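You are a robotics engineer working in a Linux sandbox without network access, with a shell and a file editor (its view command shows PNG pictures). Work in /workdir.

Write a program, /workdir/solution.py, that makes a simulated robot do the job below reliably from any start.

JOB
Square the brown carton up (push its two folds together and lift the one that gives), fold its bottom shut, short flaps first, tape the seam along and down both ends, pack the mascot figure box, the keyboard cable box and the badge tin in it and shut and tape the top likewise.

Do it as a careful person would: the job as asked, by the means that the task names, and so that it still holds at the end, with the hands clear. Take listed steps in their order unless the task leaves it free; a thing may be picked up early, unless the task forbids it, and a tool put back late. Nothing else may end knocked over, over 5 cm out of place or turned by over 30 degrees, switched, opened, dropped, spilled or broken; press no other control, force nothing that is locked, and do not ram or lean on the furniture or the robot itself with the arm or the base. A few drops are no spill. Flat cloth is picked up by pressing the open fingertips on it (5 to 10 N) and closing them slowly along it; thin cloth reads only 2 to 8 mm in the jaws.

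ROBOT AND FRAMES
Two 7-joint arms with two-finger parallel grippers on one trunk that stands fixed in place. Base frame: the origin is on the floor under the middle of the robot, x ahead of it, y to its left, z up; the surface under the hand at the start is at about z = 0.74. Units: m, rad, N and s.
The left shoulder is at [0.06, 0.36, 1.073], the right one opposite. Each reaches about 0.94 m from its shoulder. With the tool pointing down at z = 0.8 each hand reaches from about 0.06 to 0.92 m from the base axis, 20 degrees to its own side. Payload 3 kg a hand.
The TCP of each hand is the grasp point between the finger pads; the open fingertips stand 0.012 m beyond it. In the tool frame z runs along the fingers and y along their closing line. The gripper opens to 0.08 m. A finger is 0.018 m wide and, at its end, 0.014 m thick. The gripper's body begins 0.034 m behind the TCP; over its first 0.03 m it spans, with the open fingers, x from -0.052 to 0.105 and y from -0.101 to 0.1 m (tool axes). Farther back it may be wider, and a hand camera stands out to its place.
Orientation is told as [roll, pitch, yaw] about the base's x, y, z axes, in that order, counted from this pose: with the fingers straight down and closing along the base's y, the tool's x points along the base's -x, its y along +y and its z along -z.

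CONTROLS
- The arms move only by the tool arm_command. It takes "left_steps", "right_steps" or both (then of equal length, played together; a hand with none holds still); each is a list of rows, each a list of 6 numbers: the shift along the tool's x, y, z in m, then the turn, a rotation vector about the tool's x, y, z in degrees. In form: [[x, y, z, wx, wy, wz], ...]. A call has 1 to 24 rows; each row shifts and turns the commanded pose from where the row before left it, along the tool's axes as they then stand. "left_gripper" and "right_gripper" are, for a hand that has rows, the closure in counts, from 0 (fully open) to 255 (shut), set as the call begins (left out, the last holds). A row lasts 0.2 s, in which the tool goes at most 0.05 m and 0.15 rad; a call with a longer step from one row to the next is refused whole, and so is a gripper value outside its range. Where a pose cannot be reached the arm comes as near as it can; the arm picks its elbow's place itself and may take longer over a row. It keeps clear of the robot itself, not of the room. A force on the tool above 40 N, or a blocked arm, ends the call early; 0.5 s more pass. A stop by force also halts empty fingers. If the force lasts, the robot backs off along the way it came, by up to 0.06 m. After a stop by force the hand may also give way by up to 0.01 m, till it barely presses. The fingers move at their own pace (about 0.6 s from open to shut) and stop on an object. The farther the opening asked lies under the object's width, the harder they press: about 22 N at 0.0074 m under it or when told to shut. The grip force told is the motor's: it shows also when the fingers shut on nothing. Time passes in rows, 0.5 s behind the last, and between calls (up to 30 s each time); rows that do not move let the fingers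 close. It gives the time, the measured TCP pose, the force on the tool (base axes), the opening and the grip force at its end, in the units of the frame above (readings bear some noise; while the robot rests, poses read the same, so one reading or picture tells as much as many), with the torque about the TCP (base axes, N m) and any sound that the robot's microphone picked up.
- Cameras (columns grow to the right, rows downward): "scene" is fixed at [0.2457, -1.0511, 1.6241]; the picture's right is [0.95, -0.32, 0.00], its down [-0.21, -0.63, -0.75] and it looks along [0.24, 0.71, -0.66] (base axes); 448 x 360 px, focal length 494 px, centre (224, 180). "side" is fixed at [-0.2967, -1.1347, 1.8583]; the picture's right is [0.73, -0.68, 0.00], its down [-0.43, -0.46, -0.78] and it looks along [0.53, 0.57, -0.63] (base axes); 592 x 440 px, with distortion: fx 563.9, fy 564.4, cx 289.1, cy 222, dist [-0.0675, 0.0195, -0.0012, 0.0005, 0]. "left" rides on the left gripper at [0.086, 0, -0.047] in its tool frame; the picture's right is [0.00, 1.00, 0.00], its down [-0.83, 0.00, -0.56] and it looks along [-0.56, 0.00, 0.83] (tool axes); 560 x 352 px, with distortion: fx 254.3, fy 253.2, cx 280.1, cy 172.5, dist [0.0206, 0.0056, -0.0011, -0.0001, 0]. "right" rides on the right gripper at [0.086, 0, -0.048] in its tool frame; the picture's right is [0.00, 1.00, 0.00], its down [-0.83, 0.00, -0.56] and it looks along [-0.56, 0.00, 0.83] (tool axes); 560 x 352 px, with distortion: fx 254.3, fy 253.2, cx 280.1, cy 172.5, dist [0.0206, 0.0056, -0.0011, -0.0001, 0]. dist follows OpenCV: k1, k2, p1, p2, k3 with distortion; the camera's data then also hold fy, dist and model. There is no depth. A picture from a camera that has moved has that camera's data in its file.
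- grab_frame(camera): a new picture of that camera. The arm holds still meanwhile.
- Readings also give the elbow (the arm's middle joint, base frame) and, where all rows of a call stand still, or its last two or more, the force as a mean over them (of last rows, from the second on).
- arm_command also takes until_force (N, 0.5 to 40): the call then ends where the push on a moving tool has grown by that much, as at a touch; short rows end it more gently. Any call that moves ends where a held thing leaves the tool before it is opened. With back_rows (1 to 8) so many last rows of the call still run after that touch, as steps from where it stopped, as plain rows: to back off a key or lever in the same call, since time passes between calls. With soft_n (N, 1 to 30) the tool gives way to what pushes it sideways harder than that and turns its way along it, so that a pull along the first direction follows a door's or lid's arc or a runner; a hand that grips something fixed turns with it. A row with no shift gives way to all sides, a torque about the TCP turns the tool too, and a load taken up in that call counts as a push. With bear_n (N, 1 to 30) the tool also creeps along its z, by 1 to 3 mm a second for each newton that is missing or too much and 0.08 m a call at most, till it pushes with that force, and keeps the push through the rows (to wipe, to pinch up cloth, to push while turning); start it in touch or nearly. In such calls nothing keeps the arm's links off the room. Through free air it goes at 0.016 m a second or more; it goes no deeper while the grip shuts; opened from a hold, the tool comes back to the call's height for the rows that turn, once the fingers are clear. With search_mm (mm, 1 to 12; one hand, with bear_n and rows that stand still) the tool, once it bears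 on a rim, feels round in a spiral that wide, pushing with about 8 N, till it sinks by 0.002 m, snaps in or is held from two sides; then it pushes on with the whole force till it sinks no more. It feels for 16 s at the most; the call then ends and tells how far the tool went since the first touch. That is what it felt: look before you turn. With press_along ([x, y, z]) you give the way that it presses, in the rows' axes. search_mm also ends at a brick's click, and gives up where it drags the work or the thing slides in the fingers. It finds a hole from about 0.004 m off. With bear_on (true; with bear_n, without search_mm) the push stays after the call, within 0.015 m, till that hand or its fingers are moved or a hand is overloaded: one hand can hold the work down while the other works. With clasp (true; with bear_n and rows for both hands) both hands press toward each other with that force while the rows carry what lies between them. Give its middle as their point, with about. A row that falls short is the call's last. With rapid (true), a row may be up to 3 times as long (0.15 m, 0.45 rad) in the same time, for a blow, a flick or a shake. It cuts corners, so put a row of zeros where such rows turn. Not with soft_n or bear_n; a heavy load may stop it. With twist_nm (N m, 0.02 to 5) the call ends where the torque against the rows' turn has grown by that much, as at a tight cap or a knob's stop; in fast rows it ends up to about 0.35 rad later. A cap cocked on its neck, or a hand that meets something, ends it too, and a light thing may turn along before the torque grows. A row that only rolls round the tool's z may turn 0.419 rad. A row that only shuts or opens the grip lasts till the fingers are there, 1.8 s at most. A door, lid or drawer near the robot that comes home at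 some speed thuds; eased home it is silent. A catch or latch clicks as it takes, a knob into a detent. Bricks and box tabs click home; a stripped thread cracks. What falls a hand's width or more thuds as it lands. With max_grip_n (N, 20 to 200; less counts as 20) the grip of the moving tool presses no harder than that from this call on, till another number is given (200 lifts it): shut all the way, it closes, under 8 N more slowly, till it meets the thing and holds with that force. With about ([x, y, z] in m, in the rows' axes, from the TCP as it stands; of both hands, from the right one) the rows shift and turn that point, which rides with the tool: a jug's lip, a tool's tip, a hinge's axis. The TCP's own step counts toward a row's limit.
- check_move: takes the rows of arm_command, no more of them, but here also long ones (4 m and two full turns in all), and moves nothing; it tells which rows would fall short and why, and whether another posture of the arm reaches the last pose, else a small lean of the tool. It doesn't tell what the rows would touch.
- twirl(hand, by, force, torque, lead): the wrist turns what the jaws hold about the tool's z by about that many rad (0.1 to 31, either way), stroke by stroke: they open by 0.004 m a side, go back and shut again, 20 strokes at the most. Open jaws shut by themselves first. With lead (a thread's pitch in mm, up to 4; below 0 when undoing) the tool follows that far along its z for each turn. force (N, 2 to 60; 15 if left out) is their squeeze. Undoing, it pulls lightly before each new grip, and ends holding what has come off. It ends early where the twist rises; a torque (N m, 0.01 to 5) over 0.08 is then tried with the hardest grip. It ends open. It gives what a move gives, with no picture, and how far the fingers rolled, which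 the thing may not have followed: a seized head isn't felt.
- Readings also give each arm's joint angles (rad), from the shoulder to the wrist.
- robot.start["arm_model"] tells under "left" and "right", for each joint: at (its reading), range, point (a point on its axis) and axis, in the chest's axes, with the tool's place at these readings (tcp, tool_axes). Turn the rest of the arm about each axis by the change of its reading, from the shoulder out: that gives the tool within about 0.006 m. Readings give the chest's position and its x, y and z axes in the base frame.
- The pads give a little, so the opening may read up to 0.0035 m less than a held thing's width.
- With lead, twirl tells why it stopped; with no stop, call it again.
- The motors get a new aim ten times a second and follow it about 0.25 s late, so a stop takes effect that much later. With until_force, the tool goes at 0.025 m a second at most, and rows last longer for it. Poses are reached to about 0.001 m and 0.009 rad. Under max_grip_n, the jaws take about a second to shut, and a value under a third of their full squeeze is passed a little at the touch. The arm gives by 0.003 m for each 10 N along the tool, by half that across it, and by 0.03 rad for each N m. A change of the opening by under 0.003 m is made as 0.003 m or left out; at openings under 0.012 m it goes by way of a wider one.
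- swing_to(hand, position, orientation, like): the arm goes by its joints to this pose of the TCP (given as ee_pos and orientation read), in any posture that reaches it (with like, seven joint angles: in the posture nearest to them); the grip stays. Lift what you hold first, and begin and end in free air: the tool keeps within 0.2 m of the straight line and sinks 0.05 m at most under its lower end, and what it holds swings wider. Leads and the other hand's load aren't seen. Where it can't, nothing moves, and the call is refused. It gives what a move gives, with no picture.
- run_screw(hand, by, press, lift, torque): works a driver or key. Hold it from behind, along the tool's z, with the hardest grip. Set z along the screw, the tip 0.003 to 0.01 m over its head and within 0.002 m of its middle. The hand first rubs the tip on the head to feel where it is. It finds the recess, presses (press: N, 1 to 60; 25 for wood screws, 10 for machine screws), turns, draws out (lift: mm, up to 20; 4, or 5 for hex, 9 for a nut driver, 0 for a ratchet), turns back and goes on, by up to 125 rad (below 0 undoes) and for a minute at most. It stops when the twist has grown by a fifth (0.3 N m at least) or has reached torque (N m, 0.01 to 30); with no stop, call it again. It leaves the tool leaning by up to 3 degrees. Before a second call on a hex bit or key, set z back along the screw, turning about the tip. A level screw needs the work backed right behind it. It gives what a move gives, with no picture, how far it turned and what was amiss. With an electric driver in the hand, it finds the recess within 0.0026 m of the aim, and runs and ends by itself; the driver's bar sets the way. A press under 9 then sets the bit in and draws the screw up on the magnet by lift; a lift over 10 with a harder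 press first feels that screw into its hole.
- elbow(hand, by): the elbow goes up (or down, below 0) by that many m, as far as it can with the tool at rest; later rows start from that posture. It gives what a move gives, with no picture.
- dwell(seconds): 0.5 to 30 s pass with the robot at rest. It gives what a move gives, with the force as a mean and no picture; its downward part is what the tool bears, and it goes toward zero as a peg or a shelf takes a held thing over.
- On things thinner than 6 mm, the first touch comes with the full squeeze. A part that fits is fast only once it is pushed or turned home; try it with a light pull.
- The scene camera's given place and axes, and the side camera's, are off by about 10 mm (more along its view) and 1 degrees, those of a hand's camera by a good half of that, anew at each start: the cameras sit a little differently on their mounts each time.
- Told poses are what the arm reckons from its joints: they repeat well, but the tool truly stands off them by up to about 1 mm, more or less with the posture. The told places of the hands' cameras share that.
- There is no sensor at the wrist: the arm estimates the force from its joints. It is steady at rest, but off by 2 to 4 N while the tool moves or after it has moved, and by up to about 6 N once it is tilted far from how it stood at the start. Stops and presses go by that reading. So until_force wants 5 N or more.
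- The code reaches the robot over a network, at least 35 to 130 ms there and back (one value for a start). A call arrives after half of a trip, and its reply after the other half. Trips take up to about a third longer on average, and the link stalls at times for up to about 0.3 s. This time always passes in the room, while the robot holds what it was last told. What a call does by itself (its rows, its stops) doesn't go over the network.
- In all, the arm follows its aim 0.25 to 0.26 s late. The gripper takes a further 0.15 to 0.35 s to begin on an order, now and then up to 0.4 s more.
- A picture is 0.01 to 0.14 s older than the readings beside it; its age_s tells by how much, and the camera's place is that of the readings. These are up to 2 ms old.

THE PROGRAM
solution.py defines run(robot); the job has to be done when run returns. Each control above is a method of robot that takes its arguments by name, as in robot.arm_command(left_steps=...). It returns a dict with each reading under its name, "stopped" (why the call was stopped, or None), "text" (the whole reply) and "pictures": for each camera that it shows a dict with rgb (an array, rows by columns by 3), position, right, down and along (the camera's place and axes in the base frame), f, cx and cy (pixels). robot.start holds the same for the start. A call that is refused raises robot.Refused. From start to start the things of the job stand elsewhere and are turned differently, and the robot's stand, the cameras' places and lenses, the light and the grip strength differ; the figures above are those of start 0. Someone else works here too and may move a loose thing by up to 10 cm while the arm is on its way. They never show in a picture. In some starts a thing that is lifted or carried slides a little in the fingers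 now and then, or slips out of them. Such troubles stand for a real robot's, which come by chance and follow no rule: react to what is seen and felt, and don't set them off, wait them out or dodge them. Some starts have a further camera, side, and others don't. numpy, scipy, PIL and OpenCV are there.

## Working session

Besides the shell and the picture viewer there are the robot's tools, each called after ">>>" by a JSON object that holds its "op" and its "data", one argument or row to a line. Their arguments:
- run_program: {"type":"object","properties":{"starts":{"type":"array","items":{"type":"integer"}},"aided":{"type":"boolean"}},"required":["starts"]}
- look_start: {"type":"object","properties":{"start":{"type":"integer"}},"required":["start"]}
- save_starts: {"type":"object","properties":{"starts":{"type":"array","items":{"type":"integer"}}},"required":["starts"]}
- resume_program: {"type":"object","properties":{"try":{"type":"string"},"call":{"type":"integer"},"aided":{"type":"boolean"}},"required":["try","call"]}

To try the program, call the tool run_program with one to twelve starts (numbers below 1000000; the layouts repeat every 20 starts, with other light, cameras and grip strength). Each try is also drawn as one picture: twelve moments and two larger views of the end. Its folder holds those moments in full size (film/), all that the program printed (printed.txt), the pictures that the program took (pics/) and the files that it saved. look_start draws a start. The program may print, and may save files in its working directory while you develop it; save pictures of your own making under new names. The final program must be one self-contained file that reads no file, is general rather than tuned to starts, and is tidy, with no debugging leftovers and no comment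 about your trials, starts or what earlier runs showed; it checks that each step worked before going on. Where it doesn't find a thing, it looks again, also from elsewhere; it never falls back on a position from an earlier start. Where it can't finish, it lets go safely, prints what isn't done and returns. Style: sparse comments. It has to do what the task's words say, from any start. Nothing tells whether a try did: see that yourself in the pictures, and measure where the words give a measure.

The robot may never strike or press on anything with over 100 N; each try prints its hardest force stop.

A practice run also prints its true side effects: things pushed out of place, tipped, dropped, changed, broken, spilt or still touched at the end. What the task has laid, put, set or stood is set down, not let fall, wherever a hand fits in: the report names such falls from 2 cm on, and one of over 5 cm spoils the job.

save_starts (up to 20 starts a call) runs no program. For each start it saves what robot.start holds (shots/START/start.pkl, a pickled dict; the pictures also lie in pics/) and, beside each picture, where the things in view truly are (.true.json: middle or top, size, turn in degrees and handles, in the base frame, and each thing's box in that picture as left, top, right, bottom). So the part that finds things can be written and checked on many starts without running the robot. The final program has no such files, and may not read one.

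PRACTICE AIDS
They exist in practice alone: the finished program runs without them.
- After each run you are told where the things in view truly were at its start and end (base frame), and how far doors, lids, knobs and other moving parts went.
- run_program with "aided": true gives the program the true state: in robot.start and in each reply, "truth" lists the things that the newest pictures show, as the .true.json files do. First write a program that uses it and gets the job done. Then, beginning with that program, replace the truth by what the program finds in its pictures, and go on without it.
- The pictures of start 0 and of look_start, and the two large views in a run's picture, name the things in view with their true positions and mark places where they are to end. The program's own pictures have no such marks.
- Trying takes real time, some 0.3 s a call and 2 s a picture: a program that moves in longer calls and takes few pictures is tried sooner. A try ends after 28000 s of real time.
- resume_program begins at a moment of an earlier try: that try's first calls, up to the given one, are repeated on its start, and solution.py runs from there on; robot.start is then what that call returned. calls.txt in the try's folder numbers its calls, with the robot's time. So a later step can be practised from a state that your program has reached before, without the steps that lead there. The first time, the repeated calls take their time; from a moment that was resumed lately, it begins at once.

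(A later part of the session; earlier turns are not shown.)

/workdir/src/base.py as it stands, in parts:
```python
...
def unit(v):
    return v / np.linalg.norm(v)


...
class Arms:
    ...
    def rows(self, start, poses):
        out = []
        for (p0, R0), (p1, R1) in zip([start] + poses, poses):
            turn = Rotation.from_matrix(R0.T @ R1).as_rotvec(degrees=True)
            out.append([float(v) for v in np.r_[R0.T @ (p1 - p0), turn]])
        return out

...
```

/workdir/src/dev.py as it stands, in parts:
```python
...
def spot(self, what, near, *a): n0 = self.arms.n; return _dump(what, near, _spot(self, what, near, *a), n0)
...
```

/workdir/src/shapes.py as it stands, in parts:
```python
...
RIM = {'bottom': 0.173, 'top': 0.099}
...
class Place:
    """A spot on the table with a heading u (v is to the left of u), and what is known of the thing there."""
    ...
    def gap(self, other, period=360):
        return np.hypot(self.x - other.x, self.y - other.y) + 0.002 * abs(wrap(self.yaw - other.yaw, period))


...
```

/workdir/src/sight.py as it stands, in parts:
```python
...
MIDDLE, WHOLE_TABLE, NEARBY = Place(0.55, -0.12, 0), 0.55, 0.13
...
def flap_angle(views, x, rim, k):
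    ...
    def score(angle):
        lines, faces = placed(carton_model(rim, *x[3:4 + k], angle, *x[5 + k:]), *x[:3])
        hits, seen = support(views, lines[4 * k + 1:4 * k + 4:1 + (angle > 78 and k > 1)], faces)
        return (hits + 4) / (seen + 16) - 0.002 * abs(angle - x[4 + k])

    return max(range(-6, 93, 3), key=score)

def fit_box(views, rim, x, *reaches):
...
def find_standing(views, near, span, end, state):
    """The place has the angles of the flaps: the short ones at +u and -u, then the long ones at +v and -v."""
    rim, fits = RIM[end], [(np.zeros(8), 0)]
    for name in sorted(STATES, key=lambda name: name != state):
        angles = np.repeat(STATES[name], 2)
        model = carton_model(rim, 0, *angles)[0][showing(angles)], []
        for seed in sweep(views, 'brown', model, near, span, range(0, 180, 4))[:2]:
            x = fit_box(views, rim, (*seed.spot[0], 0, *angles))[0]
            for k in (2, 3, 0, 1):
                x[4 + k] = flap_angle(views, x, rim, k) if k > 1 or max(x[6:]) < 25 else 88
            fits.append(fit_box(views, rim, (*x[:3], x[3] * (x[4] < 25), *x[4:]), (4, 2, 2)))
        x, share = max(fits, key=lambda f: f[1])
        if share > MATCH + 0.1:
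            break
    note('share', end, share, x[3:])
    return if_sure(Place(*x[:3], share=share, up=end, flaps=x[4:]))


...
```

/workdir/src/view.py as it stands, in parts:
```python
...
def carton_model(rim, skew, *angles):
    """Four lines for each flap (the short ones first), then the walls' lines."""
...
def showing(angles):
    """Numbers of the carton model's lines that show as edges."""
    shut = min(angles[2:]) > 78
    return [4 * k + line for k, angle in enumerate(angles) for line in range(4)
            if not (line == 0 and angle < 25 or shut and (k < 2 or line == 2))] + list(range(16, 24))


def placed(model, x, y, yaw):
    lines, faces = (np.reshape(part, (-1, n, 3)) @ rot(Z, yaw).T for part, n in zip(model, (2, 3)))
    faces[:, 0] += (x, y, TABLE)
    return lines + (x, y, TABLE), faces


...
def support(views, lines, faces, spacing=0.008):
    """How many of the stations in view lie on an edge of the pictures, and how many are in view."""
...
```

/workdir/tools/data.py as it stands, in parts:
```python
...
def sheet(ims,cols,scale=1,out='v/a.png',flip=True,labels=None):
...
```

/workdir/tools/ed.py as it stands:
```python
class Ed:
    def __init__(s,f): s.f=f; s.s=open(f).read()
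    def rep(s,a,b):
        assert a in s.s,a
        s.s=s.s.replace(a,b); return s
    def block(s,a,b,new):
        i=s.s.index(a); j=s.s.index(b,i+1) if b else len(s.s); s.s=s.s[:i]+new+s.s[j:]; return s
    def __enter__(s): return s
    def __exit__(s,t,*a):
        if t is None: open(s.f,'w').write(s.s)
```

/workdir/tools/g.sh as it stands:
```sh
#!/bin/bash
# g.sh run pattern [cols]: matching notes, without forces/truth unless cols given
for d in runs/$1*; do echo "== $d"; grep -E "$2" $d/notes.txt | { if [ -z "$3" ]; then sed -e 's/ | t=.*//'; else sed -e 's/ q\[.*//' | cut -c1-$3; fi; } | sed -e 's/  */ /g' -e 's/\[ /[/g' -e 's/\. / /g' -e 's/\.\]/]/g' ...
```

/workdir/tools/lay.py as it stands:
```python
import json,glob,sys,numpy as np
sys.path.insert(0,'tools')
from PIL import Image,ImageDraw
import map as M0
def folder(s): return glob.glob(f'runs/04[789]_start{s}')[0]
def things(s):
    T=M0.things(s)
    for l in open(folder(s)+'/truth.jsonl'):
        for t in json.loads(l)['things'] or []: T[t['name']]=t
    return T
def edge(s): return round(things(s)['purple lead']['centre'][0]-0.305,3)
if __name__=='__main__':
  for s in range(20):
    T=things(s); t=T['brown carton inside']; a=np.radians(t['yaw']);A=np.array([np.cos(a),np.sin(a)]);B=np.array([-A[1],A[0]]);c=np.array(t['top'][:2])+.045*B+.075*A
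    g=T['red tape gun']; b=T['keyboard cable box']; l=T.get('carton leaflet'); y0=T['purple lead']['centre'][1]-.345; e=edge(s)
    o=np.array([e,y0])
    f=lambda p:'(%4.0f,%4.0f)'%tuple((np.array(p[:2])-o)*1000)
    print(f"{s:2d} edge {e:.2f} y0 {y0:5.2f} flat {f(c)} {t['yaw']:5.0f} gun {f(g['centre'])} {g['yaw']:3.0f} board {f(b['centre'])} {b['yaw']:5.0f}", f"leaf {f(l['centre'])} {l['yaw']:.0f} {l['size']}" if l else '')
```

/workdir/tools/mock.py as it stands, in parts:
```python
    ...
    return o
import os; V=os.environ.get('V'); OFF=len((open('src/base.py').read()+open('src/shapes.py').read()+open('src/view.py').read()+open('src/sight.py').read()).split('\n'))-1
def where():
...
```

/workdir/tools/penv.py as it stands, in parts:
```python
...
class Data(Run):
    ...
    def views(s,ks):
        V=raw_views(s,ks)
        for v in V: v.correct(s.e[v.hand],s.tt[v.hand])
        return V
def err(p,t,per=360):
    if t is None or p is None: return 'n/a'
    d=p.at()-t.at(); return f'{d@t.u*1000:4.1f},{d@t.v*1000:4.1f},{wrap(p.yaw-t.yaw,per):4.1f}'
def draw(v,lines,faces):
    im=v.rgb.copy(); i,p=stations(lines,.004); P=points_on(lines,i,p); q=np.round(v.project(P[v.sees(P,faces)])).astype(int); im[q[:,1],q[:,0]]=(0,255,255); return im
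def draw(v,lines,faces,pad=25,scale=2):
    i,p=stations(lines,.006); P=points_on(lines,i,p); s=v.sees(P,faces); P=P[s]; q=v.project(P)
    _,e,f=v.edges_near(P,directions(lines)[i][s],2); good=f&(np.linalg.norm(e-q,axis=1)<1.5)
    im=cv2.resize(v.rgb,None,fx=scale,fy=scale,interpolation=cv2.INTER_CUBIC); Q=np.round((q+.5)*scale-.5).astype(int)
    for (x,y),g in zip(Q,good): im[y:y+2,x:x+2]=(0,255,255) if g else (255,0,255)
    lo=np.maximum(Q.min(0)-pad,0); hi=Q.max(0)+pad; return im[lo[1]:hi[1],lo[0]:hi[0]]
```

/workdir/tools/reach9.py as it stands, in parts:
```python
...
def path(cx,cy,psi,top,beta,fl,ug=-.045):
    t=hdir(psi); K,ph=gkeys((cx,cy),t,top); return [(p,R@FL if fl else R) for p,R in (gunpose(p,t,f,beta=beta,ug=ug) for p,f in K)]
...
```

```bash
cd /workdir && cat tools/data.py; python3 - <<'EOF'
import json
for l in open('runs/073_start35/rows.jsonl'):
    r=json.loads(l)
    if 362<=r[0]<=380:
        a=r[2]; print(r[0],r[1],{k:(len(v) if isinstance(v,list) else v) for k,v in a.items()},round(r[5],1),r[6],[round(x,2) for x in r[4]['left']])
EOF
ls runs/073_start35/pics | sed -n 1,400p | grep png | tr '\n' ' ' | tail -c 900
```

```text
import glob,json,os,cv2,numpy as np
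class Run:
    def __init__(s,name):
        s.d='runs/'+name if os.path.isdir('runs/'+name) else glob.glob('runs/'+name+'*')[0]
        fs=sorted(glob.glob(s.d+'/pics/*.png'),key=lambda f:int(os.path.basename(f).split('_')[0])); s.log=[json.loads(l) for l in open(s.d+'/truth.jsonl')]
        s.log=[dict(l,k=l.get('k',i)) for i,l in enumerate(s.log)]
        ks=[l['k'] for l in s.log]; s.files=dict(zip(ks,fs[len(fs)-len(ks):])); s.truth={l['k']:{t['name']:t for t in l['things'] or []} for l in s.log}
        s.looks=[json.loads(l) for l in open(s.d+'/looks.jsonl')] if os.path.exists(s.d+'/looks.jsonl') else []
    def cam(s,k): return s.files[k].split('_')[-1][:-4]
    def picture(s,k):
        f=s.files[k]; c=json.load(open(f[:-4]+'.json')); c['rgb']=cv2.imread(f)[...,::-1].copy(); return c
def sheet(ims,cols,scale=1,out='v/a.png',flip=True,labels=None):
    o=[]
    for k,i in enumerate(ims):
        i=np.ascontiguousarray(i[...,::-1] if i.ndim==3 else np.dstack([i]*3)).astype(np.uint8)
        if flip: i=cv2.rotate(i,cv2.ROTATE_180)
        if scale!=1: i=cv2.resize(i,None,fx=scale,fy=scale,interpolation=cv2.INTER_AREA if scale<1 else cv2.INTER_CUBIC)
        if labels: cv2.putText(i,str(labels[k]),(4,14),0,.5,(255,255,255))
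        o.append(i)
    h,w=max(i.shape[0] for i in o),max(i.shape[1] for i in o); o=[np.pad(i,((0,h-i.shape[0]),(0,w-i.shape[1]),(0,0))) for i in o]
    o+=[o[0]*0]*(-len(o)%cols); cv2.imwrite(out,np.vstack([np.hstack(o[i:i+cols]) for i in range(0,len(o),cols)]))
362 swing_to {'hand': 'left', 'position': 3, 'like': 7, 'orientation': 3} 4.0 [] [0.43, -0.64, -0.03, 2.72, -0.22, 0.86, -2.42]
363 arm_command {'left_steps': 2, 'left_gripper': 26} 1.4 [] [0.41, -0.53, -0.03, 2.83, -0.27, 0.64, -2.37]
365 arm_command {'left_steps': 9} 2.7 [] [0.52, 0.15, -0.27, 2.44, 0.27, 0.96, -2.9]
367 arm_command {'left_steps': 2} 1.5 [] [0.49, 0.3, -0.23, 2.43, 0.34, 0.84, -2.96]
368 arm_command {'left_steps': 5, 'until_force': 12} 1.4 [] [0.48, 0.32, -0.22, 2.42, 0.35, 0.81, -2.98]
369 arm_command {'left_steps': 7} 2.0 [] [0.47, -0.2, -0.23, 2.23, 0.13, 1.48, -2.73]
370 swing_to {'hand': 'left', 'position': 3, 'like': 7, 'orientation': 3} 1.6 [] [0.42, -0.64, -0.02, 2.72, -0.21, 0.86, -2.42]
371 arm_command {'left_steps': 2, 'left_gripper': 26} 0.9 [] [0.4, -0.53, -0.02, 2.83, -0.26, 0.64, -2.37]
373 arm_command {'left_steps': 9} 2.7 [] [0.52, 0.17, -0.21, 2.41, 0.29, 0.96, -2.84]
375 arm_command {'left_steps': 2} 1.4 [] [0.5, 0.31, -0.18, 2.4, 0.35, 0.84, -2.9]
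376 arm_command {'left_steps': 5, 'until_force': 12} 1.8 [] [0.52, 0.36, -0.19, 2.39, 0.39, 0.8, -2.94]
377 arm_command {'left_steps': 7} 2.0 [] [0.5, -0.18, -0.2, 2.21, 0.16, 1.47, -2.68]
378 swing_to {'hand': 'left', 'position': 3, 'like': 7, 'orientation': 3} 1.6 [] [0.5, -0.59, -0.02, 2.67, -0.23, 0.87, -2.33]
379 arm_command {'left_steps': 2, 'left_gripper': 26} 0.9 [] [0.47, -0.48, -0.02, 2.79, -0.28, 0.65, -2.28]
.png 211_right.png 216_right.png 221_right.png 225_right.png 226_left.png 233_right.png 248_right.png 255_right.png 261_left.png 262_right.png 277_left.png 278_right.png 292_left.png 293_right.png 298_right.png 303_right.png 307_right.png 308_left.png 314_right.png 330_right.png 336_right.png 342_left.png 343_right.png 345_left.png 346_right.png 360_left.png 361_right.png 384_left.png 385_right.png 387_left.png 388_right.png 403_left.png 404_right.png 409_left.png 411_left.png 417_left.png 420_left.png 426_left.png 428_left.png 434_left.png 436_left.png 442_left.png 445_left.png 455_left.png 456_right.png 461_left.png 463_left.png 470_left.png 472_left.png 478_left.png 480_left.png 486_left.png 488_left.png 494_left.png 497_left.png 507_left.png 508_right.png 513_left.png 515_left.png 521_left.png 524_left.png 530_left.png 532_left.png 538_left.png 540_left.png 546_left.png 548_left.png 
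```

```bash
cd /workdir && sed -i 's/        s.looks=\[json/        s.widths={l["k"]:l["w"] for l in s.log if "w" in l}\n        s.looks=[json/' tools/data.py && cat > /tmp/a.py <<'EOF'
exec(open('tools/penv.py').read())
R=Data('073_start22'); V=R.views([432,433])
x=(0.509,-0.144,91); m=placed(carton_model(.099,0,86.6,87,42.4,27.5),*x); L=m[0][showing((86,87,42,27))]
ims=[draw(v,L,m[1],scale=3) for v in V]
R2=Data('073_start20'); ims+=[v.rgb for v in R2.views([446,448,450])]+[v.rgb for v in R.views([384])]
sheet(ims,2)
EOF
python3 /tmp/a.py
```

```text
(no output)
```

View /workdir/v/a.png

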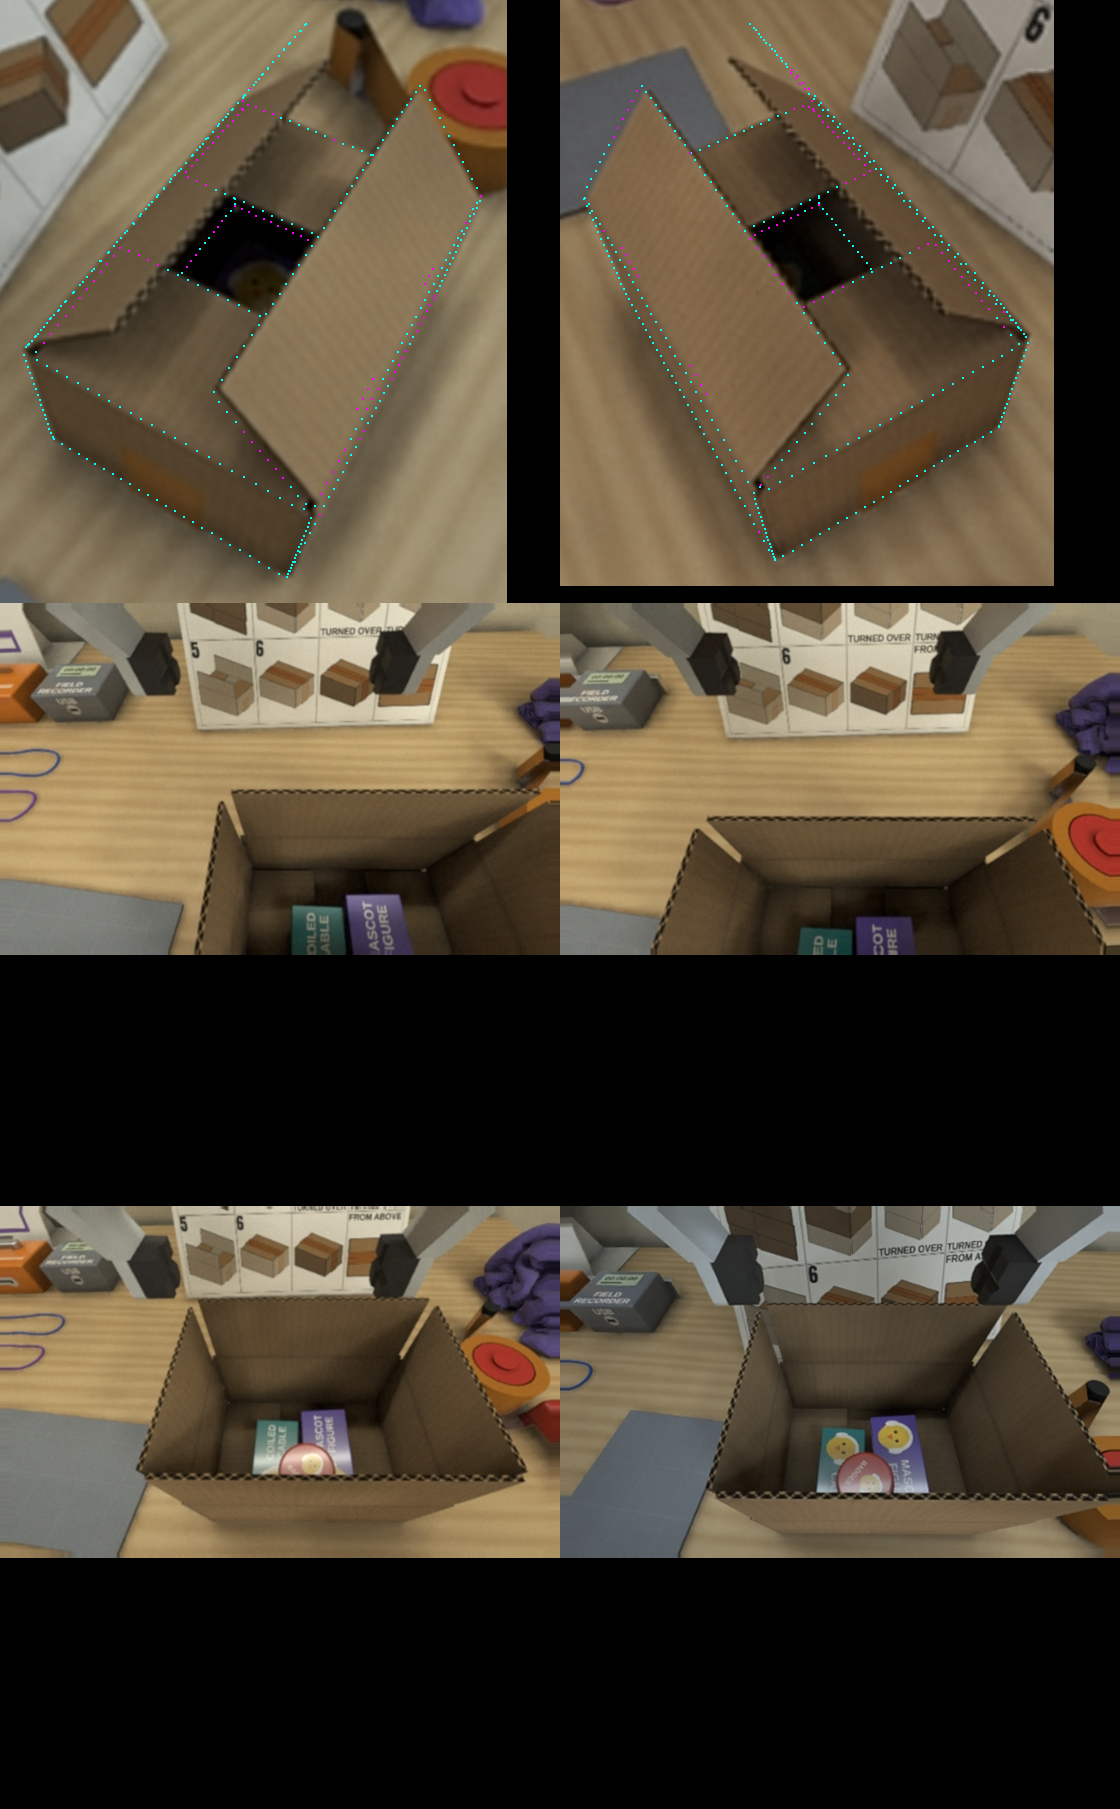

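```bash
cd /workdir && tools/g.sh 073_start35 "tape gun|laid|STOP|slide|flat \(|SPOT flat" | cut -c1-200; grep STOP runs/073_start35/notes.txt | cut -c1-330; python3 - <<'EOF'
import re,glob,numpy as np
for d in sorted(glob.glob('runs/073*')):
    out=[];sh=None
    for l in open(d+'/notes.txt'):
        m=re.match(r'(\d+) share (top|bottom) ([\d.]+) \[(.*?)\]',l)
        if m:
            e=m[2][0].upper(); est=np.array(m[4].split(),float)[1:]
            t={k:float(v) for k,v in re.findall(r'(\w+)'+e+r'=(-?\d+)',l)}
            tr=sorted([t.get('back',0),t.get('front',0)]); 
            if np.abs(np.sort(est[2:])-tr).max()>6 or float(m[3])<.75: out.append(f"{m[1]}{e} {m[3]} {est.round()} {tr}")
        m=re.search(r'(\d+) (SPOT|LATE).*err (-?\d+),(-?\d+),(-?[\d.]+)',l)
        if m and (max(abs(int(m[3])),abs(int(m[4])))>3 or abs(float(m[5]))>1.5 and 'tin' not in l and '-0)' not in l): out.append(l.split('|')[0])
        if re.search('LATE None',l): out.append(l.split('|')[0])
    print(d,*out[:9],sep='\n   ')
EOF
```

```text
== runs/073_start35
23 SPOT flat carton (0.472,-0.167,-7) err -0,2,-0.6
23 flat (0.472,-0.167,-7) -0.002 (0.365,-0.230,-75) 0.009
23 slide (0.388,-0.241,-52)
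35 SPOT flat carton (0.385,-0.242,-50) err -0,-2,-0.2
35 flat (0.385,-0.242,-50) -0.001 (0.365,-0.230,-75) 0.009
35 slide (0.365,-0.241,-75)
39 STOP None ['left hand out of reach, approached as far as the arm canrow 2 (row 2: the arm would meet the other arm; short by 0.
48 SPOT flat carton (0.386,-0.242,-50) err -0,-1,-0.2
48 flat (0.386,-0.242,-50) -0.001 (0.365,-0.230,-75) 0.009
48 slide (0.365,-0.241,-75)
59 SPOT flat carton (0.364,-0.241,-75) err -0,-3,-0.1
59 flat (0.364,-0.241,-75) -0.001 (0.365,-0.230,-75) 0.009
59 slide (0.365,-0.230,-75)
70 SPOT flat carton (0.368,-0.228,-74) err -2,-1,0.7
70 flat (0.368,-0.228,-74) 0.007 (0.365,-0.230,-75) 0.009
185 SPOT tape gun (0.428,-0.512,3) err 1,-1,-0.5
216 laid [-36 -19 35.6]
220 SPOT tape gun (0.429,-0.511,3) err 1,-0,0.3
260 SPOT tape gun (0.429,-0.511,3) err 1,-0,0.3
291 laid [-35.7 -18.7 36.8]
295 SPOT tape gun (0.430,-0.511,3) err 1,-1,0.4
39 STOP None ['left hand out of reach, approached as far as the arm canrow 2 (row 2: the arm would meet the other arm; short by 0.023 m and 0.0 rad)'] | t=48 F[-3. -0. -0.][ 1. -0. -1.] C[0.338, -0.184, 0.742] -50.0 0 backB=0 backT=0 backW=178 frontB=0 frontT=-0 leftB=0 leftT=0 leftW=2 rightB=-0 rightT=-0 rightW=2 q[ 0.8  0.6  0
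runs/073_start20
   294B 0.679 [52. 51. -2. 22.] [90.0, 90.0]
runs/073_start22
   26 LATE None None ? 
   55 SPOT carton (0.352,-0.144,36) err -8,-2,0.1 
   218B 0.634 [88. 87.  6. 26.] [90.0, 90.0]
   268B 0.669 [86. 87.  0. 31.] [90.0, 90.0]
   367 LATE (0.509,0.122,0) 0.000 err -1,-0,-84.0 
   433T 0.812 [87. 87. 42. 28.] [44.0, 44.0]
   444T 0.810 [87. 87. 45. 28.] [46.0, 46.0]
   455T 0.808 [87. 88. 47. 27.] [48.0, 48.0]
   466T 0.792 [87. 88. 48. 28.] [49.0, 49.0]
runs/073_start27
   26 LATE (0.530,-0.274,-77) 0.002 err 1,4,0.8 
   37 LATE (0.480,-0.262,-75) 0.002 err 0,4,-0.1 
   283B 0.712 [53. 53. -0. 24.] [90.0, 90.0]
   382 LATE (0.394,0.043,0) 0.001 err 0,0,-86.0 
runs/073_start30
   101B 0.822 [86. 87. 42. 37.] [44.0, 44.0]
   257B 0.709 [86. 87. -3. 33.] [90.0, 90.0]
   341 LATE (0.512,0.190,0) 0.000 err -1,2,-12.0 
runs/073_start35
runs/073_start36
   34 SPOT flat carton (0.418,-0.090,-71) err 1,-4,-1.2 
   37 LATE (0.418,-0.089,-71) 0.002 err -0,-4,-0.7 
   268B 0.598 [88. 88. -2. 31.] [90.0, 90.0]
   271B 0.636 [88. 89.  3. 58.] [90.0, 90.0]
```

```bash
cd /workdir && cat > tools/moves.py <<'EOF'
import sys,json,glob,numpy as np
for d in sorted(glob.glob('runs/'+sys.argv[1]+'*')):
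    last={}; out=[]
    for l in open(d+'/truth.jsonl'):
        l=json.loads(l)
        for t in l['things'] or []:
            n=t['name']
            if 'centre' not in t or n.startswith('brown') or 'shirt' in n: continue
            c=np.array(t['centre'])
            if n in last and c[2]<last[n][3]+.004 and np.linalg.norm(c-last[n][1])>.006: out.append(f"{n[:9]} {last[n][0]}->{l['k']} {((c-last[n][1])*1000).round()} {t['yaw']-last[n][2]:.0f}")
            if n not in last or c[2]<last[n][3]+.004: last[n]=(l['k'],c,t['yaw'],last.get(n,(0,0,0,c[2]))[3])
    print(d,*out,sep='\n   ')
EOF
python3 tools/moves.py 073; grep -E "^(35|39|48) " runs/073_start35/notes.txt | sed -e 's/.*q\[/q[/' | uniq
```

```text
q[ 0.7  0.1  0.4  2.2 -0.1  0.8 -0. ] [ 0.2 -0.3 -0.3  2.7 -0.2  0.7 -1.9]
q[ 0.8  0.6  0.3  2.1 -0.3  0.5  0.1] [ 0.2  0.3 -0.1  2.8  0.2  0.1 -2.1]
q[ 1.1  0.1  0.   2.2 -0.   0.8 -0.1] [-0.  -0.3 -0.   2.7 -0.1  0.7 -2. ]Traceback (most recent call last):
  File "/workdir/tools/moves.py", line 11, in <module>
    if n not in last or c[2]<last[n][3]+.004: last[n]=(l['k'],c,t['yaw'],last.get(n,(0,0,0,c[2]))[3])
                                                                ~^^^^^^^
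KeyError: 'yaw'
```

```bash
cd /workdir && sed -i "s/if 'centre' not in t or/if 'centre' not in t or 'yaw' not in t or/" tools/moves.py && python3 tools/moves.py 073
```

```text
runs/073_start20
   purple pl 14->14 [42.  0.  0.] 0
   purple pl 14->15 [-42.   0.   0.] 0
   purple pl 17->17 [42.  0.  0.] 0
   purple pl 17->18 [-42.   0.   0.] 0
   purple pl 18->18 [42.  0.  0.] 0
   mascot fi 341->353 [16. -3.  0.] 0
   keyboard  387->399 [17. -3.  0.] -1
   mascot fi 361->420 [  -9. -266.    0.] -177
   keyboard  407->420 [ -28. -301.    1.] -174
   purple pl 18->431 [-42.   0.   0.] 0
   purple pl 431->431 [42.  0.  0.] 0
   purple pl 431->433 [-42.   0.   0.] 0
   purple pl 433->433 [42.  0.  0.] 0
   purple pl 433->438 [-42.   0.   0.] 0
   purple pl 438->438 [42.  0.  0.] 0
   purple pl 438->461 [-42.   0.   0.] 0
   purple pl 461->461 [42.  0.  0.] 0
   purple pl 461->464 [-42.   0.   0.] 0
   purple pl 481->481 [42.  0.  0.] 0
   purple pl 481->482 [-42.   0.   0.] 0
   purple pl 482->482 [42.  0.  0.] 0
   purple pl 482->498 [-42.   0.   0.] 0
   purple pl 498->498 [42.  0.  0.] 0
   purple pl 498->499 [-42.   0.   0.] 0
   purple pl 499->499 [42.  0.  0.] 0
   purple pl 499->501 [-42.   0.   0.] 0
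   purple pl 501->501 [42.  0.  0.] 0
   purple pl 501->502 [-42.   0.   0.] 0
   purple pl 502->502 [42.  0.  0.] 0
   purple pl 502->518 [-42.   0.   0.] 0
   purple pl 534->534 [42.  0.  0.] 0
   purple pl 534->537 [-42.   0.   0.] 0
   purple pl 554->554 [42.  0.  0.] 0
   purple pl 554->555 [-42.   0.   0.] 0
   purple pl 555->555 [42.  0.  0.] 0
   purple pl 555->571 [-42.   0.   0.] 0
   purple pl 571->571 [42.  0.  0.] 0
   purple pl 571->572 [-42.   0.   0.] 0
   purple pl 572->572 [42.  0.  0.] 0
   purple pl 572->574 [-42.   0.   0.] 0
   purple pl 574->574 [42.  0.  0.] 0
   purple pl 574->575 [-42.   0.   0.] 0
   purple pl 575->575 [42.  0.  0.] 0
   purple pl 575->591 [-42.   0.   0.] 0
   purple pl 607->607 [42.  0.  0.] 0
   purple pl 607->610 [-42.   0.   0.] 0
   purple pl 627->627 [42.  0.  0.] 0
   purple pl 627->628 [-42.   0.   0.] 0
   purple pl 628->628 [42.  0.  0.] 0
   purple pl 628->644 [-42.   0.   0.] 0
   purple pl 644->644 [42.  0.  0.] 0
   purple pl 644->645 [-42.   0.   0.] 0
   purple pl 645->645 [42.  0.  0.] 0
   purple pl 645->647 [-42.   0.   0.] 0
   purple pl 647->647 [42.  0.  0.] 0
   purple pl 647->648 [-42.   0.   0.] 0
   purple pl 648->648 [42.  0.  0.] 0
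   purple pl 648->664 [-42.   0.   0.] 0
runs/073_start22
   red tape  37->69 [ 6. -9.  0.] 0
   mascot fi 315->328 [ 172. -304.    1.] -266
   mascot fi 346->354 [ 0. -9.  0.] 0
   keyboard  341->354 [  70. -240.    1.] 94
runs/073_start27
   purple pl 11->11 [42.  0.  0.] 0
   purple pl 11->12 [-42.   0.   0.] 0
   purple pl 12->12 [42.  0.  0.] 0
   purple pl 12->14 [-42.   0.   0.] 0
   purple pl 14->14 [42.  0.  0.] 0
   purple pl 14->15 [-42.   0.   0.] 0
   purple pl 15->15 [42.  0.  0.] 0
   purple pl 15->17 [-42.   0.   0.] 0
   purple pl 17->17 [42.  0.  0.] 0
   blue plug 17->17 [42.  0.  0.] 0
   purple pl 17->18 [-42.   0.   0.] 0
   purple pl 18->18 [42.  0.  0.] 0
   blue plug 17->18 [-42.   0.   0.] 0
   blue plug 18->18 [42.  0.  0.] 0
   mascot fi 330->369 [-124. -272.    0.] 94
   keyboard  356->369 [ -38. -217.    1.] 95
   purple pl 18->427 [-42.   0.   0.] 0
   purple pl 427->427 [42.  0.  0.] 0
   blue plug 18->427 [-42.   0.   0.] 0
   blue plug 427->427 [42.  0.  0.] 0
   purple pl 427->428 [-42.   0.   0.] 0
   purple pl 428->428 [42.  0.  0.] 0
   blue plug 427->428 [-42.   0.   0.] 0
   blue plug 428->428 [42.  0.  0.] 0
   purple pl 428->430 [-42.   0.   0.] 0
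   purple pl 430->430 [42.  0.  0.] 0
   blue plug 428->430 [-42.   0.   0.] 0
   blue plug 430->430 [42.  0.  0.] 0
   purple pl 430->431 [-42.   0.   0.] 0
   purple pl 431->431 [42.  0.  0.] 0
   blue plug 430->431 [-42.   0.   0.] 0
   blue plug 431->431 [42.  0.  0.] 0
   purple pl 431->447 [-42.   0.   0.] 0
   purple pl 447->447 [42.  0.  0.] 0
   blue plug 431->447 [-42.   0.   0.] 0
   blue plug 447->447 [42.  0.  0.] 0
   purple pl 447->448 [-42.   0.   0.] 0
   purple pl 448->448 [42.  0.  0.] 0
   blue plug 447->448 [-42.   0.   0.] 0
   blue plug 448->448 [42.  0.  0.] 0
   purple pl 448->450 [-42.   0.   0.] 0
   purple pl 450->450 [42.  0.  0.] 0
   blue plug 448->450 [-42.   0.   0.] 0
   blue plug 450->450 [42.  0.  0.] 0
   purple pl 450->451 [-42.   0.   0.] 0
   purple pl 451->451 [42.  0.  0.] 0
   blue plug 450->451 [-42.   0.   0.] 0
   blue plug 451->451 [42.  0.  0.] 0
   purple pl 451->467 [-42.   0.   0.] 0
   purple pl 467->467 [42.  0.  0.] 0
   blue plug 451->467 [-42.   0.   0.] 0
   blue plug 467->467 [42.  0.  0.] 0
   purple pl 467->468 [-42.   0.   0.] 0
   purple pl 468->468 [42.  0.  0.] 0
   blue plug 467->468 [-42.   0.   0.] 0
   blue plug 468->468 [42.  0.  0.] 0
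   blue plug 468->470 [-42.   0.   0.] 0
   purple pl 470->470 [-42.   0.   0.] 0
   purple pl 470->471 [42.  0.  0.] 0
   purple pl 471->471 [-42.   0.   0.] 0
   purple pl 500->500 [42.  0.  0.] 0
   blue plug 500->500 [42.  0.  0.] 0
   purple pl 500->501 [-42.   0.   0.] 0
   purple pl 501->501 [42.  0.  0.] 0
   blue plug 500->501 [-42.   0.   0.] 0
   blue plug 501->501 [42.  0.  0.] 0
   purple pl 501->503 [-42.   0.   0.] 0
   purple pl 503->503 [42.  0.  0.] 0
   blue plug 501->503 [-42.   0.   0.] 0
   blue plug 503->503 [42.  0.  0.] 0
   purple pl 503->504 [-42.   0.   0.] 0
   purple pl 504->504 [42.  0.  0.] 0
   blue plug 503->504 [-42.   0.   0.] 0
   blue plug 504->504 [42.  0.  0.] 0
   purple pl 504->520 [-42.   0.   0.] 0
   purple pl 520->520 [42.  0.  0.] 0
   blue plug 504->520 [-42.   0.   0.] 0
   blue plug 520->520 [42.  0.  0.] 0
   purple pl 520->521 [-42.   0.   0.] 0
   purple pl 521->521 [42.  0.  0.] 0
   blue plug 520->521 [-42.   0.   0.] 0
   blue plug 521->521 [42.  0.  0.] 0
   purple pl 521->523 [-42.   0.   0.] 0
   purple pl 523->523 [42.  0.  0.] 0
   blue plug 521->523 [-42.   0.   0.] 0
   blue plug 523->523 [42.  0.  0.] 0
   purple pl 523->524 [-42.   0.   0.] 0
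   purple pl 524->524 [42.  0.  0.] 0
   blue plug 523->524 [-42.   0.   0.] 0
   blue plug 524->524 [42.  0.  0.] 0
   purple pl 524->540 [-42.   0.   0.] 0
   purple pl 540->540 [42.  0.  0.] 0
   blue plug 524->540 [-42.   0.   0.] 0
   blue plug 540->540 [42.  0.  0.] 0
   purple pl 540->541 [-42.   0.   0.] 0
   purple pl 541->541 [42.  0.  0.] 0
   blue plug 540->541 [-42.   0.   0.] 0
   blue plug 541->541 [42.  0.  0.] 0
   blue plug 541->543 [-42.   0.   0.] 0
   purple pl 543->543 [-42.   0.   0.] 0
   purple pl 543->544 [42.  0.  0.] 0
   purple pl 544->544 [-42.   0.   0.] 0
   purple pl 573->573 [42.  0.  0.] 0
   blue plug 573->573 [42.  0.  0.] 0
   purple pl 573->574 [-42.   0.   0.] 0
   purple pl 574->574 [42.  0.  0.] 0
   blue plug 573->574 [-42.   0.   0.] 0
   blue plug 574->574 [42.  0.  0.] 0
   purple pl 574->576 [-42.   0.   0.] 0
   purple pl 576->576 [42.  0.  0.] 0
   blue plug 574->576 [-42.   0.   0.] 0
   blue plug 576->576 [42.  0.  0.] 0
   purple pl 576->577 [-42.   0.   0.] 0
   purple pl 577->577 [42.  0.  0.] 0
   blue plug 576->577 [-42.   0.   0.] 0
   blue plug 577->577 [42.  0.  0.] 0
   purple pl 577->593 [-42.   0.   0.] 0
   purple pl 593->593 [42.  0.  0.] 0
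   blue plug 577->593 [-42.   0.   0.] 0
   blue plug 593->593 [42.  0.  0.] 0
   purple pl 593->594 [-42.   0.   0.] 0
   purple pl 594->594 [42.  0.  0.] 0
   blue plug 593->594 [-42.   0.   0.] 0
   blue plug 594->594 [42.  0.  0.] 0
   purple pl 594->596 [-42.   0.   0.] 0
   purple pl 596->596 [42.  0.  0.] 0
   blue plug 594->596 [-42.   0.   0.] 0
   blue plug 596->596 [42.  0.  0.] 0
   purple pl 596->597 [-42.   0.   0.] 0
   purple pl 597->597 [42.  0.  0.] 0
   blue plug 596->597 [-42.   0.   0.] 0
   blue plug 597->597 [42.  0.  0.] 0
   purple pl 597->613 [-42.   0.   0.] 0
   purple pl 613->613 [42.  0.  0.] 0
   blue plug 597->613 [-42.   0.   0.] 0
   blue plug 613->613 [42.  0.  0.] 0
   purple pl 613->614 [-42.   0.   0.] 0
   purple pl 614->614 [42.  0.  0.] 0
   blue plug 613->614 [-42.   0.   0.] 0
   blue plug 614->614 [42.  0.  0.] 0
   blue plug 614->616 [-42.   0.   0.] 0
   purple pl 616->616 [-42.   0.   0.] 0
   purple pl 616->617 [42.  0.  0.] 0
   purple pl 617->617 [-42.   0.   0.] 0
runs/073_start30
   purple pl 287->287 [42.  0.  0.] 0
   purple pl 287->289 [-42.   0.   0.] 0
   purple pl 289->289 [42.  0.  0.] 0
   blue plug 289->289 [42.  0.  0.] 0
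   purple pl 289->294 [-42.   0.   0.] 0
   purple pl 294->294 [42.  0.  0.] 0
   blue plug 289->294 [-42.   0.   0.] 0
   mascot fi 289->302 [ -20. -475.    0.] 161
   purple pl 294->315 [-42.   0.   0.] 0
   purple pl 315->315 [42.  0.  0.] 0
   purple pl 315->320 [-42.   0.   0.] 0
   keyboard  315->328 [ -41. -319.    1.] 163
runs/073_start35
   purple pl 14->14 [42.  0.  0.] 0
   blue plug 14->14 [42.  0.  0.] 0
   purple pl 14->15 [-42.   0.   0.] 0
   purple pl 15->15 [42.  0.  0.] 0
   blue plug 14->15 [-42.   0.   0.] 0
   blue plug 15->15 [42.  0.  0.] 0
   blue plug 15->17 [-42.   0.   0.] 0
   purple pl 17->17 [-42.   0.   0.] 0
   blue plug 17->17 [42.  0.  0.] 0
   purple pl 17->18 [42.  0.  0.] 0
   blue plug 17->18 [-42.   0.   0.] 0
   purple pl 18->18 [-42.   0.   0.] 0
   blue plug 18->18 [42.  0.  0.] 0
   red tape  23->34 [ -5. -18.   0.] 5
   purple pl 364->364 [42.  0.  0.] 0
   purple pl 364->366 [-42.   0.   0.] 0
   purple pl 366->366 [42.  0.  0.] 0
   blue plug 18->366 [-42.   0.   0.] 0
   blue plug 366->366 [42.  0.  0.] 0
   mascot fi 366->372 [  0. -31.   0.] -1
   purple pl 366->372 [-42.   0.   0.] 0
   purple pl 372->372 [42.  0.  0.] 0
   purple pl 372->374 [-42.   0.   0.] 0
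   purple pl 374->374 [42.  0.  0.] 0
   blue plug 366->374 [-42.   0.   0.] 0
   blue plug 374->374 [42.  0.  0.] 0
   purple pl 374->380 [-42.   0.   0.] 0
   purple pl 382->382 [42.  0.  0.] 0
   blue plug 374->382 [-42.   0.   0.] 0
   blue plug 382->382 [42.  0.  0.] 0
   purple pl 382->388 [-42.   0.   0.] 0
   purple pl 390->390 [42.  0.  0.] 0
   blue plug 382->390 [-42.   0.   0.] 0
   blue plug 390->390 [42.  0.  0.] 0
   purple pl 390->396 [-42.   0.   0.] 0
   purple pl 398->398 [42.  0.  0.] 0
   blue plug 390->398 [-42.   0.   0.] 0
   blue plug 398->398 [42.  0.  0.] 0
   purple pl 398->414 [-42.   0.   0.] 0
   purple pl 416->416 [42.  0.  0.] 0
   blue plug 398->416 [-42.   0.   0.] 0
   blue plug 416->416 [42.  0.  0.] 0
   purple pl 416->422 [-42.   0.   0.] 0
   purple pl 424->424 [42.  0.  0.] 0
   blue plug 416->424 [-42.   0.   0.] 0
   blue plug 424->424 [42.  0.  0.] 0
   purple pl 424->430 [-42.   0.   0.] 0
   purple pl 432->432 [42.  0.  0.] 0
   blue plug 424->432 [-42.   0.   0.] 0
   blue plug 432->432 [42.  0.  0.] 0
   purple pl 432->438 [-42.   0.   0.] 0
   purple pl 440->440 [42.  0.  0.] 0
   blue plug 432->440 [-42.   0.   0.] 0
   blue plug 440->440 [42.  0.  0.] 0
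   purple pl 440->446 [-42.   0.   0.] 0
   purple pl 448->448 [42.  0.  0.] 0
   blue plug 440->448 [-42.   0.   0.] 0
   blue plug 448->448 [42.  0.  0.] 0
   purple pl 448->464 [-42.   0.   0.] 0
   purple pl 466->466 [42.  0.  0.] 0
   blue plug 448->466 [-42.   0.   0.] 0
   blue plug 466->466 [42.  0.  0.] 0
   purple pl 466->472 [-42.   0.   0.] 0
   purple pl 474->474 [42.  0.  0.] 0
   blue plug 466->474 [-42.   0.   0.] 0
   blue plug 474->474 [42.  0.  0.] 0
   purple pl 474->480 [-42.   0.   0.] 0
   purple pl 482->482 [42.  0.  0.] 0
   blue plug 474->482 [-42.   0.   0.] 0
   blue plug 482->482 [42.  0.  0.] 0
   purple pl 482->488 [-42.   0.   0.] 0
   purple pl 490->490 [42.  0.  0.] 0
   blue plug 482->490 [-42.   0.   0.] 0
   blue plug 490->490 [42.  0.  0.] 0
   purple pl 490->496 [-42.   0.   0.] 0
   purple pl 498->498 [42.  0.  0.] 0
   blue plug 490->498 [-42.   0.   0.] 0
   blue plug 498->498 [42.  0.  0.] 0
runs/073_start36
   keyboard  344->350 [-28.  -9.   0.] 2
   mascot fi 318->365 [ -21. -274.    0.] 90
   keyboard  352->365 [ -89. -195.    1.] 90
```

```bash
cd /workdir && sed -i "s/or 'shirt' in n: continue/or any(w in n for w in ('shirt','plug','lead')): continue/; s/print(d,\*out,sep/print(d,*[o for o in out if not re.search(r'^(masc|keyb|badg).*[ -]\\\\d\\\\d\\\\d\\\\.',o)][:8],sep/; s/^import sys,/import re,sys,/" tools/moves.py && python3 tools/moves.py 073 | head -20; awk '/==== foldB/{f++} f<1' runs/073_start22/notes.txt | grep -v share | sed -e 's/ | t=.*//' -e 's/  */ /g' | cut -c1-130; python3 - <<'EOF'
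import json
for l in open('/workdir/runs/073_start22/truth.jsonl'):
    l=json.loads(l)
    if 20<l['k']<75: print(l['k'],[(t['centre'],t['yaw']) for t in l['things'] if t['name']=='red tape gun'],end='; ')
EOF
```

```text
runs/073_start20
   mascot fi 341->353 [16. -3.  0.] 0
   keyboard  387->399 [17. -3.  0.] -1
runs/073_start22
   red tape  37->69 [ 6. -9.  0.] 0
   mascot fi 346->354 [ 0. -9.  0.] 0
runs/073_start27
runs/073_start30
runs/073_start35
   red tape  23->34 [ -5. -18.   0.] 5
   mascot fi 366->372 [  0. -31.   0.] -1
runs/073_start36
   keyboard  344->350 [-28.  -9.   0.] 2
0 ==== survey
18 survey (0.415,-0.151,-90) (0.435,-0.410,17) (0.321,0.142,87) (0.415,0.132,84) (0.510,0.122,0) (0.415,0.132,84) (0.693,-0.166,-8
18 ==== square
23 SPOT flat carton (0.415,-0.151,-90) err 1,0,0.2
23 flat (0.415,-0.151,-90) -0.012 (0.370,-0.149,-85) 0.001
23 slide (0.370,-0.149,-85)
26 LATE None None ?
34 SPOT flat carton (0.373,-0.149,-85) err 2,1,0.0
34 flat (0.373,-0.149,-85) 0.000 (0.370,-0.149,-85) 0.001
34 stand (0.360,-0.138,-105) 0.020
37 LATE (0.374,-0.147,-85) 0.002 err 0,2,0.0
39 beside [ 0.1 -0.8 -0.1] [0.7 0.2 1. ]
41 pressed [-0.7 9. -0.4] [ 1.4 -8.8 0.5]
42 lifted [-0.6 1. -0.6] [ 0.5 -0.6 0.6]
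44 diamond [ 0.5 4.2 -0.2] [ 0.9 -3.3 0.3]
45 stood [ 2.1 2. -0.5] [ 0. -2.7 0. ]
52 SPOT carton (0.357,-0.140,36) err -0,-1,0.4
22 [([0.434, -0.409, 0.769], 17.0)]; 23 [([0.434, -0.409, 0.769], 17.0)]; 25 []; 26 []; 33 [([0.434, -0.409, 0.769], 17.0)]; 34 [([0.434, -0.409, 0.769], 17.0)]; 36 [([0.434, -0.409, 0.769], 17.0)]; 37 [([0.434, -0.409, 0.769], 17.0)]; 51 []; 52 []; 54 []; 55 []; 69 [([0.44, -0.418, 0.769], 17.0)]; 70 [([0.44, -0.418, 0.769], 17.0)]; 
```

```bash
cd /workdir && cat > tools/evbox.py <<'EOF'
# evbox.py run-glob [every]: re-run find_standing on the logged carton looks
exec(open('tools/penv.py').read())
import re
def cases(pat):
    for d in sorted(glob.glob('runs/'+pat+'*')):
        R=Data(os.path.basename(d)); notes={}
        for l in open(d+'/notes.txt'):
            m=re.match(r'(\d+) (SPOT carton|LATE)',l)
            if m: notes[int(m[1])]=l
        for kind,n0,n1,near,found in R.looks:
            if kind not in('carton','late') or near.get('up') not in RIM or n1 not in notes: continue
            up=(found or near)['up']
            if up not in RIM: continue
            t={k:float(v) for k,v in re.findall(r'(\w+)'+up[0].upper()+r'=(-?\d+)',notes[n1])}
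            lo=sorted([t.get('back',0),t.get('front',0)]); sh=max(t.get('left',0),t.get('right',0))
            st='shut' if lo[0]>78 else 'ajar' if lo[0]>15 else 'shorts' if sh>30 else 'open'
            ks=[k for k in R.files if n0<k<=n1][-2:]
            yield R,kind,ks,Place(near['x'],near['y'],near['yaw']),up,st,lo,found or near
if __name__=='__main__':
    want=sys.argv[2].split(','); every=int(sys.argv[3]) if len(sys.argv)>3 else 1; S=[]
    for R,kind,ks,near,up,st,lo,f in [c for c in cases(sys.argv[1]) if c[5] in want][::every]:
        t0=time.process_time(); p=find_standing(R.views(ks),near,NEARBY,up,st); dt=time.process_time()-t0
        bad=p is None or np.abs(np.sort(p.flaps[2:])-lo).max()>5 or p.gap(Place(f['x'],f['y'],f['yaw']),180)>.005
        S.append((p.share if p else 0,dt))
        if bad: print(R.d[5:],kind,ks,up,st,lo,p and (round(p.share,2),p.flaps.round(),err(p,Place(f['x'],f['y'],f['yaw']),180)))
    S=np.array(S); print(len(S),'share',np.percentile(S[:,0],[0,10,50]),'time',S[:,1].mean().round(1))
EOF
timeout 570 python3 tools/evbox.py 073 ajar,shut 2
```

```text
073_start20 carton [293, 294] bottom shut [90.0, 90.0] (np.float64(0.68), array([52., 51., -2., 23.]), ' 0.0, 0.0, 0.0')
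073_start22 late [218] bottom shut [90.0, 90.0] (np.float64(0.63), array([87., 87.,  6., 27.]), ' 0.2,-0.2, 0.1')
073_start22 carton [432, 433] top ajar [44.0, 44.0] (np.float64(0.81), array([87., 87., 42., 27.]), ' 0.0, 0.0, 0.0')
073_start22 carton [454, 455] top ajar [48.0, 48.0] (np.float64(0.81), array([87., 88., 47., 27.]), ' 0.0, 0.0, 0.0')
073_start22 carton [476, 477] top ajar [50.0, 50.0] (np.float64(0.8), array([87., 87., 49., 27.]), ' 0.0, 0.0, 0.0')
073_start22 carton [501, 502] top ajar [51.0, 51.0] (np.float64(0.79), array([87., 87., 50., 27.]), ' 0.0, 0.0, 0.0')
073_start22 carton [523, 524] top ajar [51.0, 51.0] (np.float64(0.79), array([87., 88., 51., 27.]), ' 0.0, 0.0, 0.0')
073_start22 carton [545, 546] top ajar [52.0, 52.0] (np.float64(0.79), array([88., 88., 51., 28.]), ' 0.0, 0.0, 0.0')
073_start22 carton [570, 571] top ajar [52.0, 52.0] (np.float64(0.78), array([87., 88., 51., 27.]), ' 0.0, 0.0, 0.0')
073_start22 carton [592, 593] top ajar [52.0, 52.0] (np.float64(0.78), array([87., 88., 51., 27.]), ' 0.0, 0.0, 0.0')
073_start22 carton [614, 615] top ajar [52.0, 52.0] (np.float64(0.79), array([87., 88., 51., 27.]), ' 0.0, 0.0, 0.0')
073_start22 carton [636, 637] top ajar [52.0, 52.0] (np.float64(0.79), array([87., 88., 51., 27.]), ' 0.0, 0.0, 0.0')
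073_start30 carton [100, 101] bottom ajar [44.0, 44.0] (np.float64(0.82), array([86., 87., 42., 37.]), ' 0.0, 0.0, 0.0')
073_start30 carton [256, 257] bottom shut [90.0, 90.0] (np.float64(0.71), array([87., 87., -3., 33.]), ' 0.0, 0.0, 0.0')
073_start36 carton [270, 271] bottom shut [90.0, 90.0] (np.float64(0.64), array([88., 89.,  3., 58.]), ' 0.0, 0.0, 0.0')
43 share [0.63 0.77 0.81] time 1.0
```

```bash
cd /workdir && cat > /tmp/e.py <<'EOF'
import sys; sys.path.insert(0,'tools')
from ed import Ed
with Ed('src/sight.py') as e:
    e.rep('''            x = fit_box(views, rim, (*seed.spot[0], 0, *angles))[0]
''','''            fits.append(fit_box(views, rim, (*seed.spot[0], 0, *angles)))
            x = fits[-1][0].copy()
''')
    e.rep('''        hits, seen = support(views, lines[4 * k + 1:4 * k + 4:1 + (angle > 78 and k > 1)], faces)
        return (hits + 4) / (seen + 16) - 0.002 * abs(angle - x[4 + k])
''','''        hits, seen = support(views, lines[4 * k + 1:4 * k + 4:1 + (angle > 78 and k > 1)], faces)
        facing = max(abs(unit(np.cross(*faces[k, 1:])) @ unit(view.eye - faces[k, 0])) for view in views)
        return (hits + 4) / (seen + 16) * min(1, 0.7 + 3 * facing) - 0.002 * abs(angle - x[4 + k])
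''')
EOF
python3 /tmp/e.py; timeout 570 python3 tools/evbox.py 073 ajar,shut,shorts,open 3
```

```text
073_start30 carton [256, 257] bottom shut [90.0, 90.0] (np.float64(0.85), array([88., 88., 84., 92.]), ' 0.3, 0.5, 0.1')
58 share [0.77 0.81 0.86] time 0.9
```

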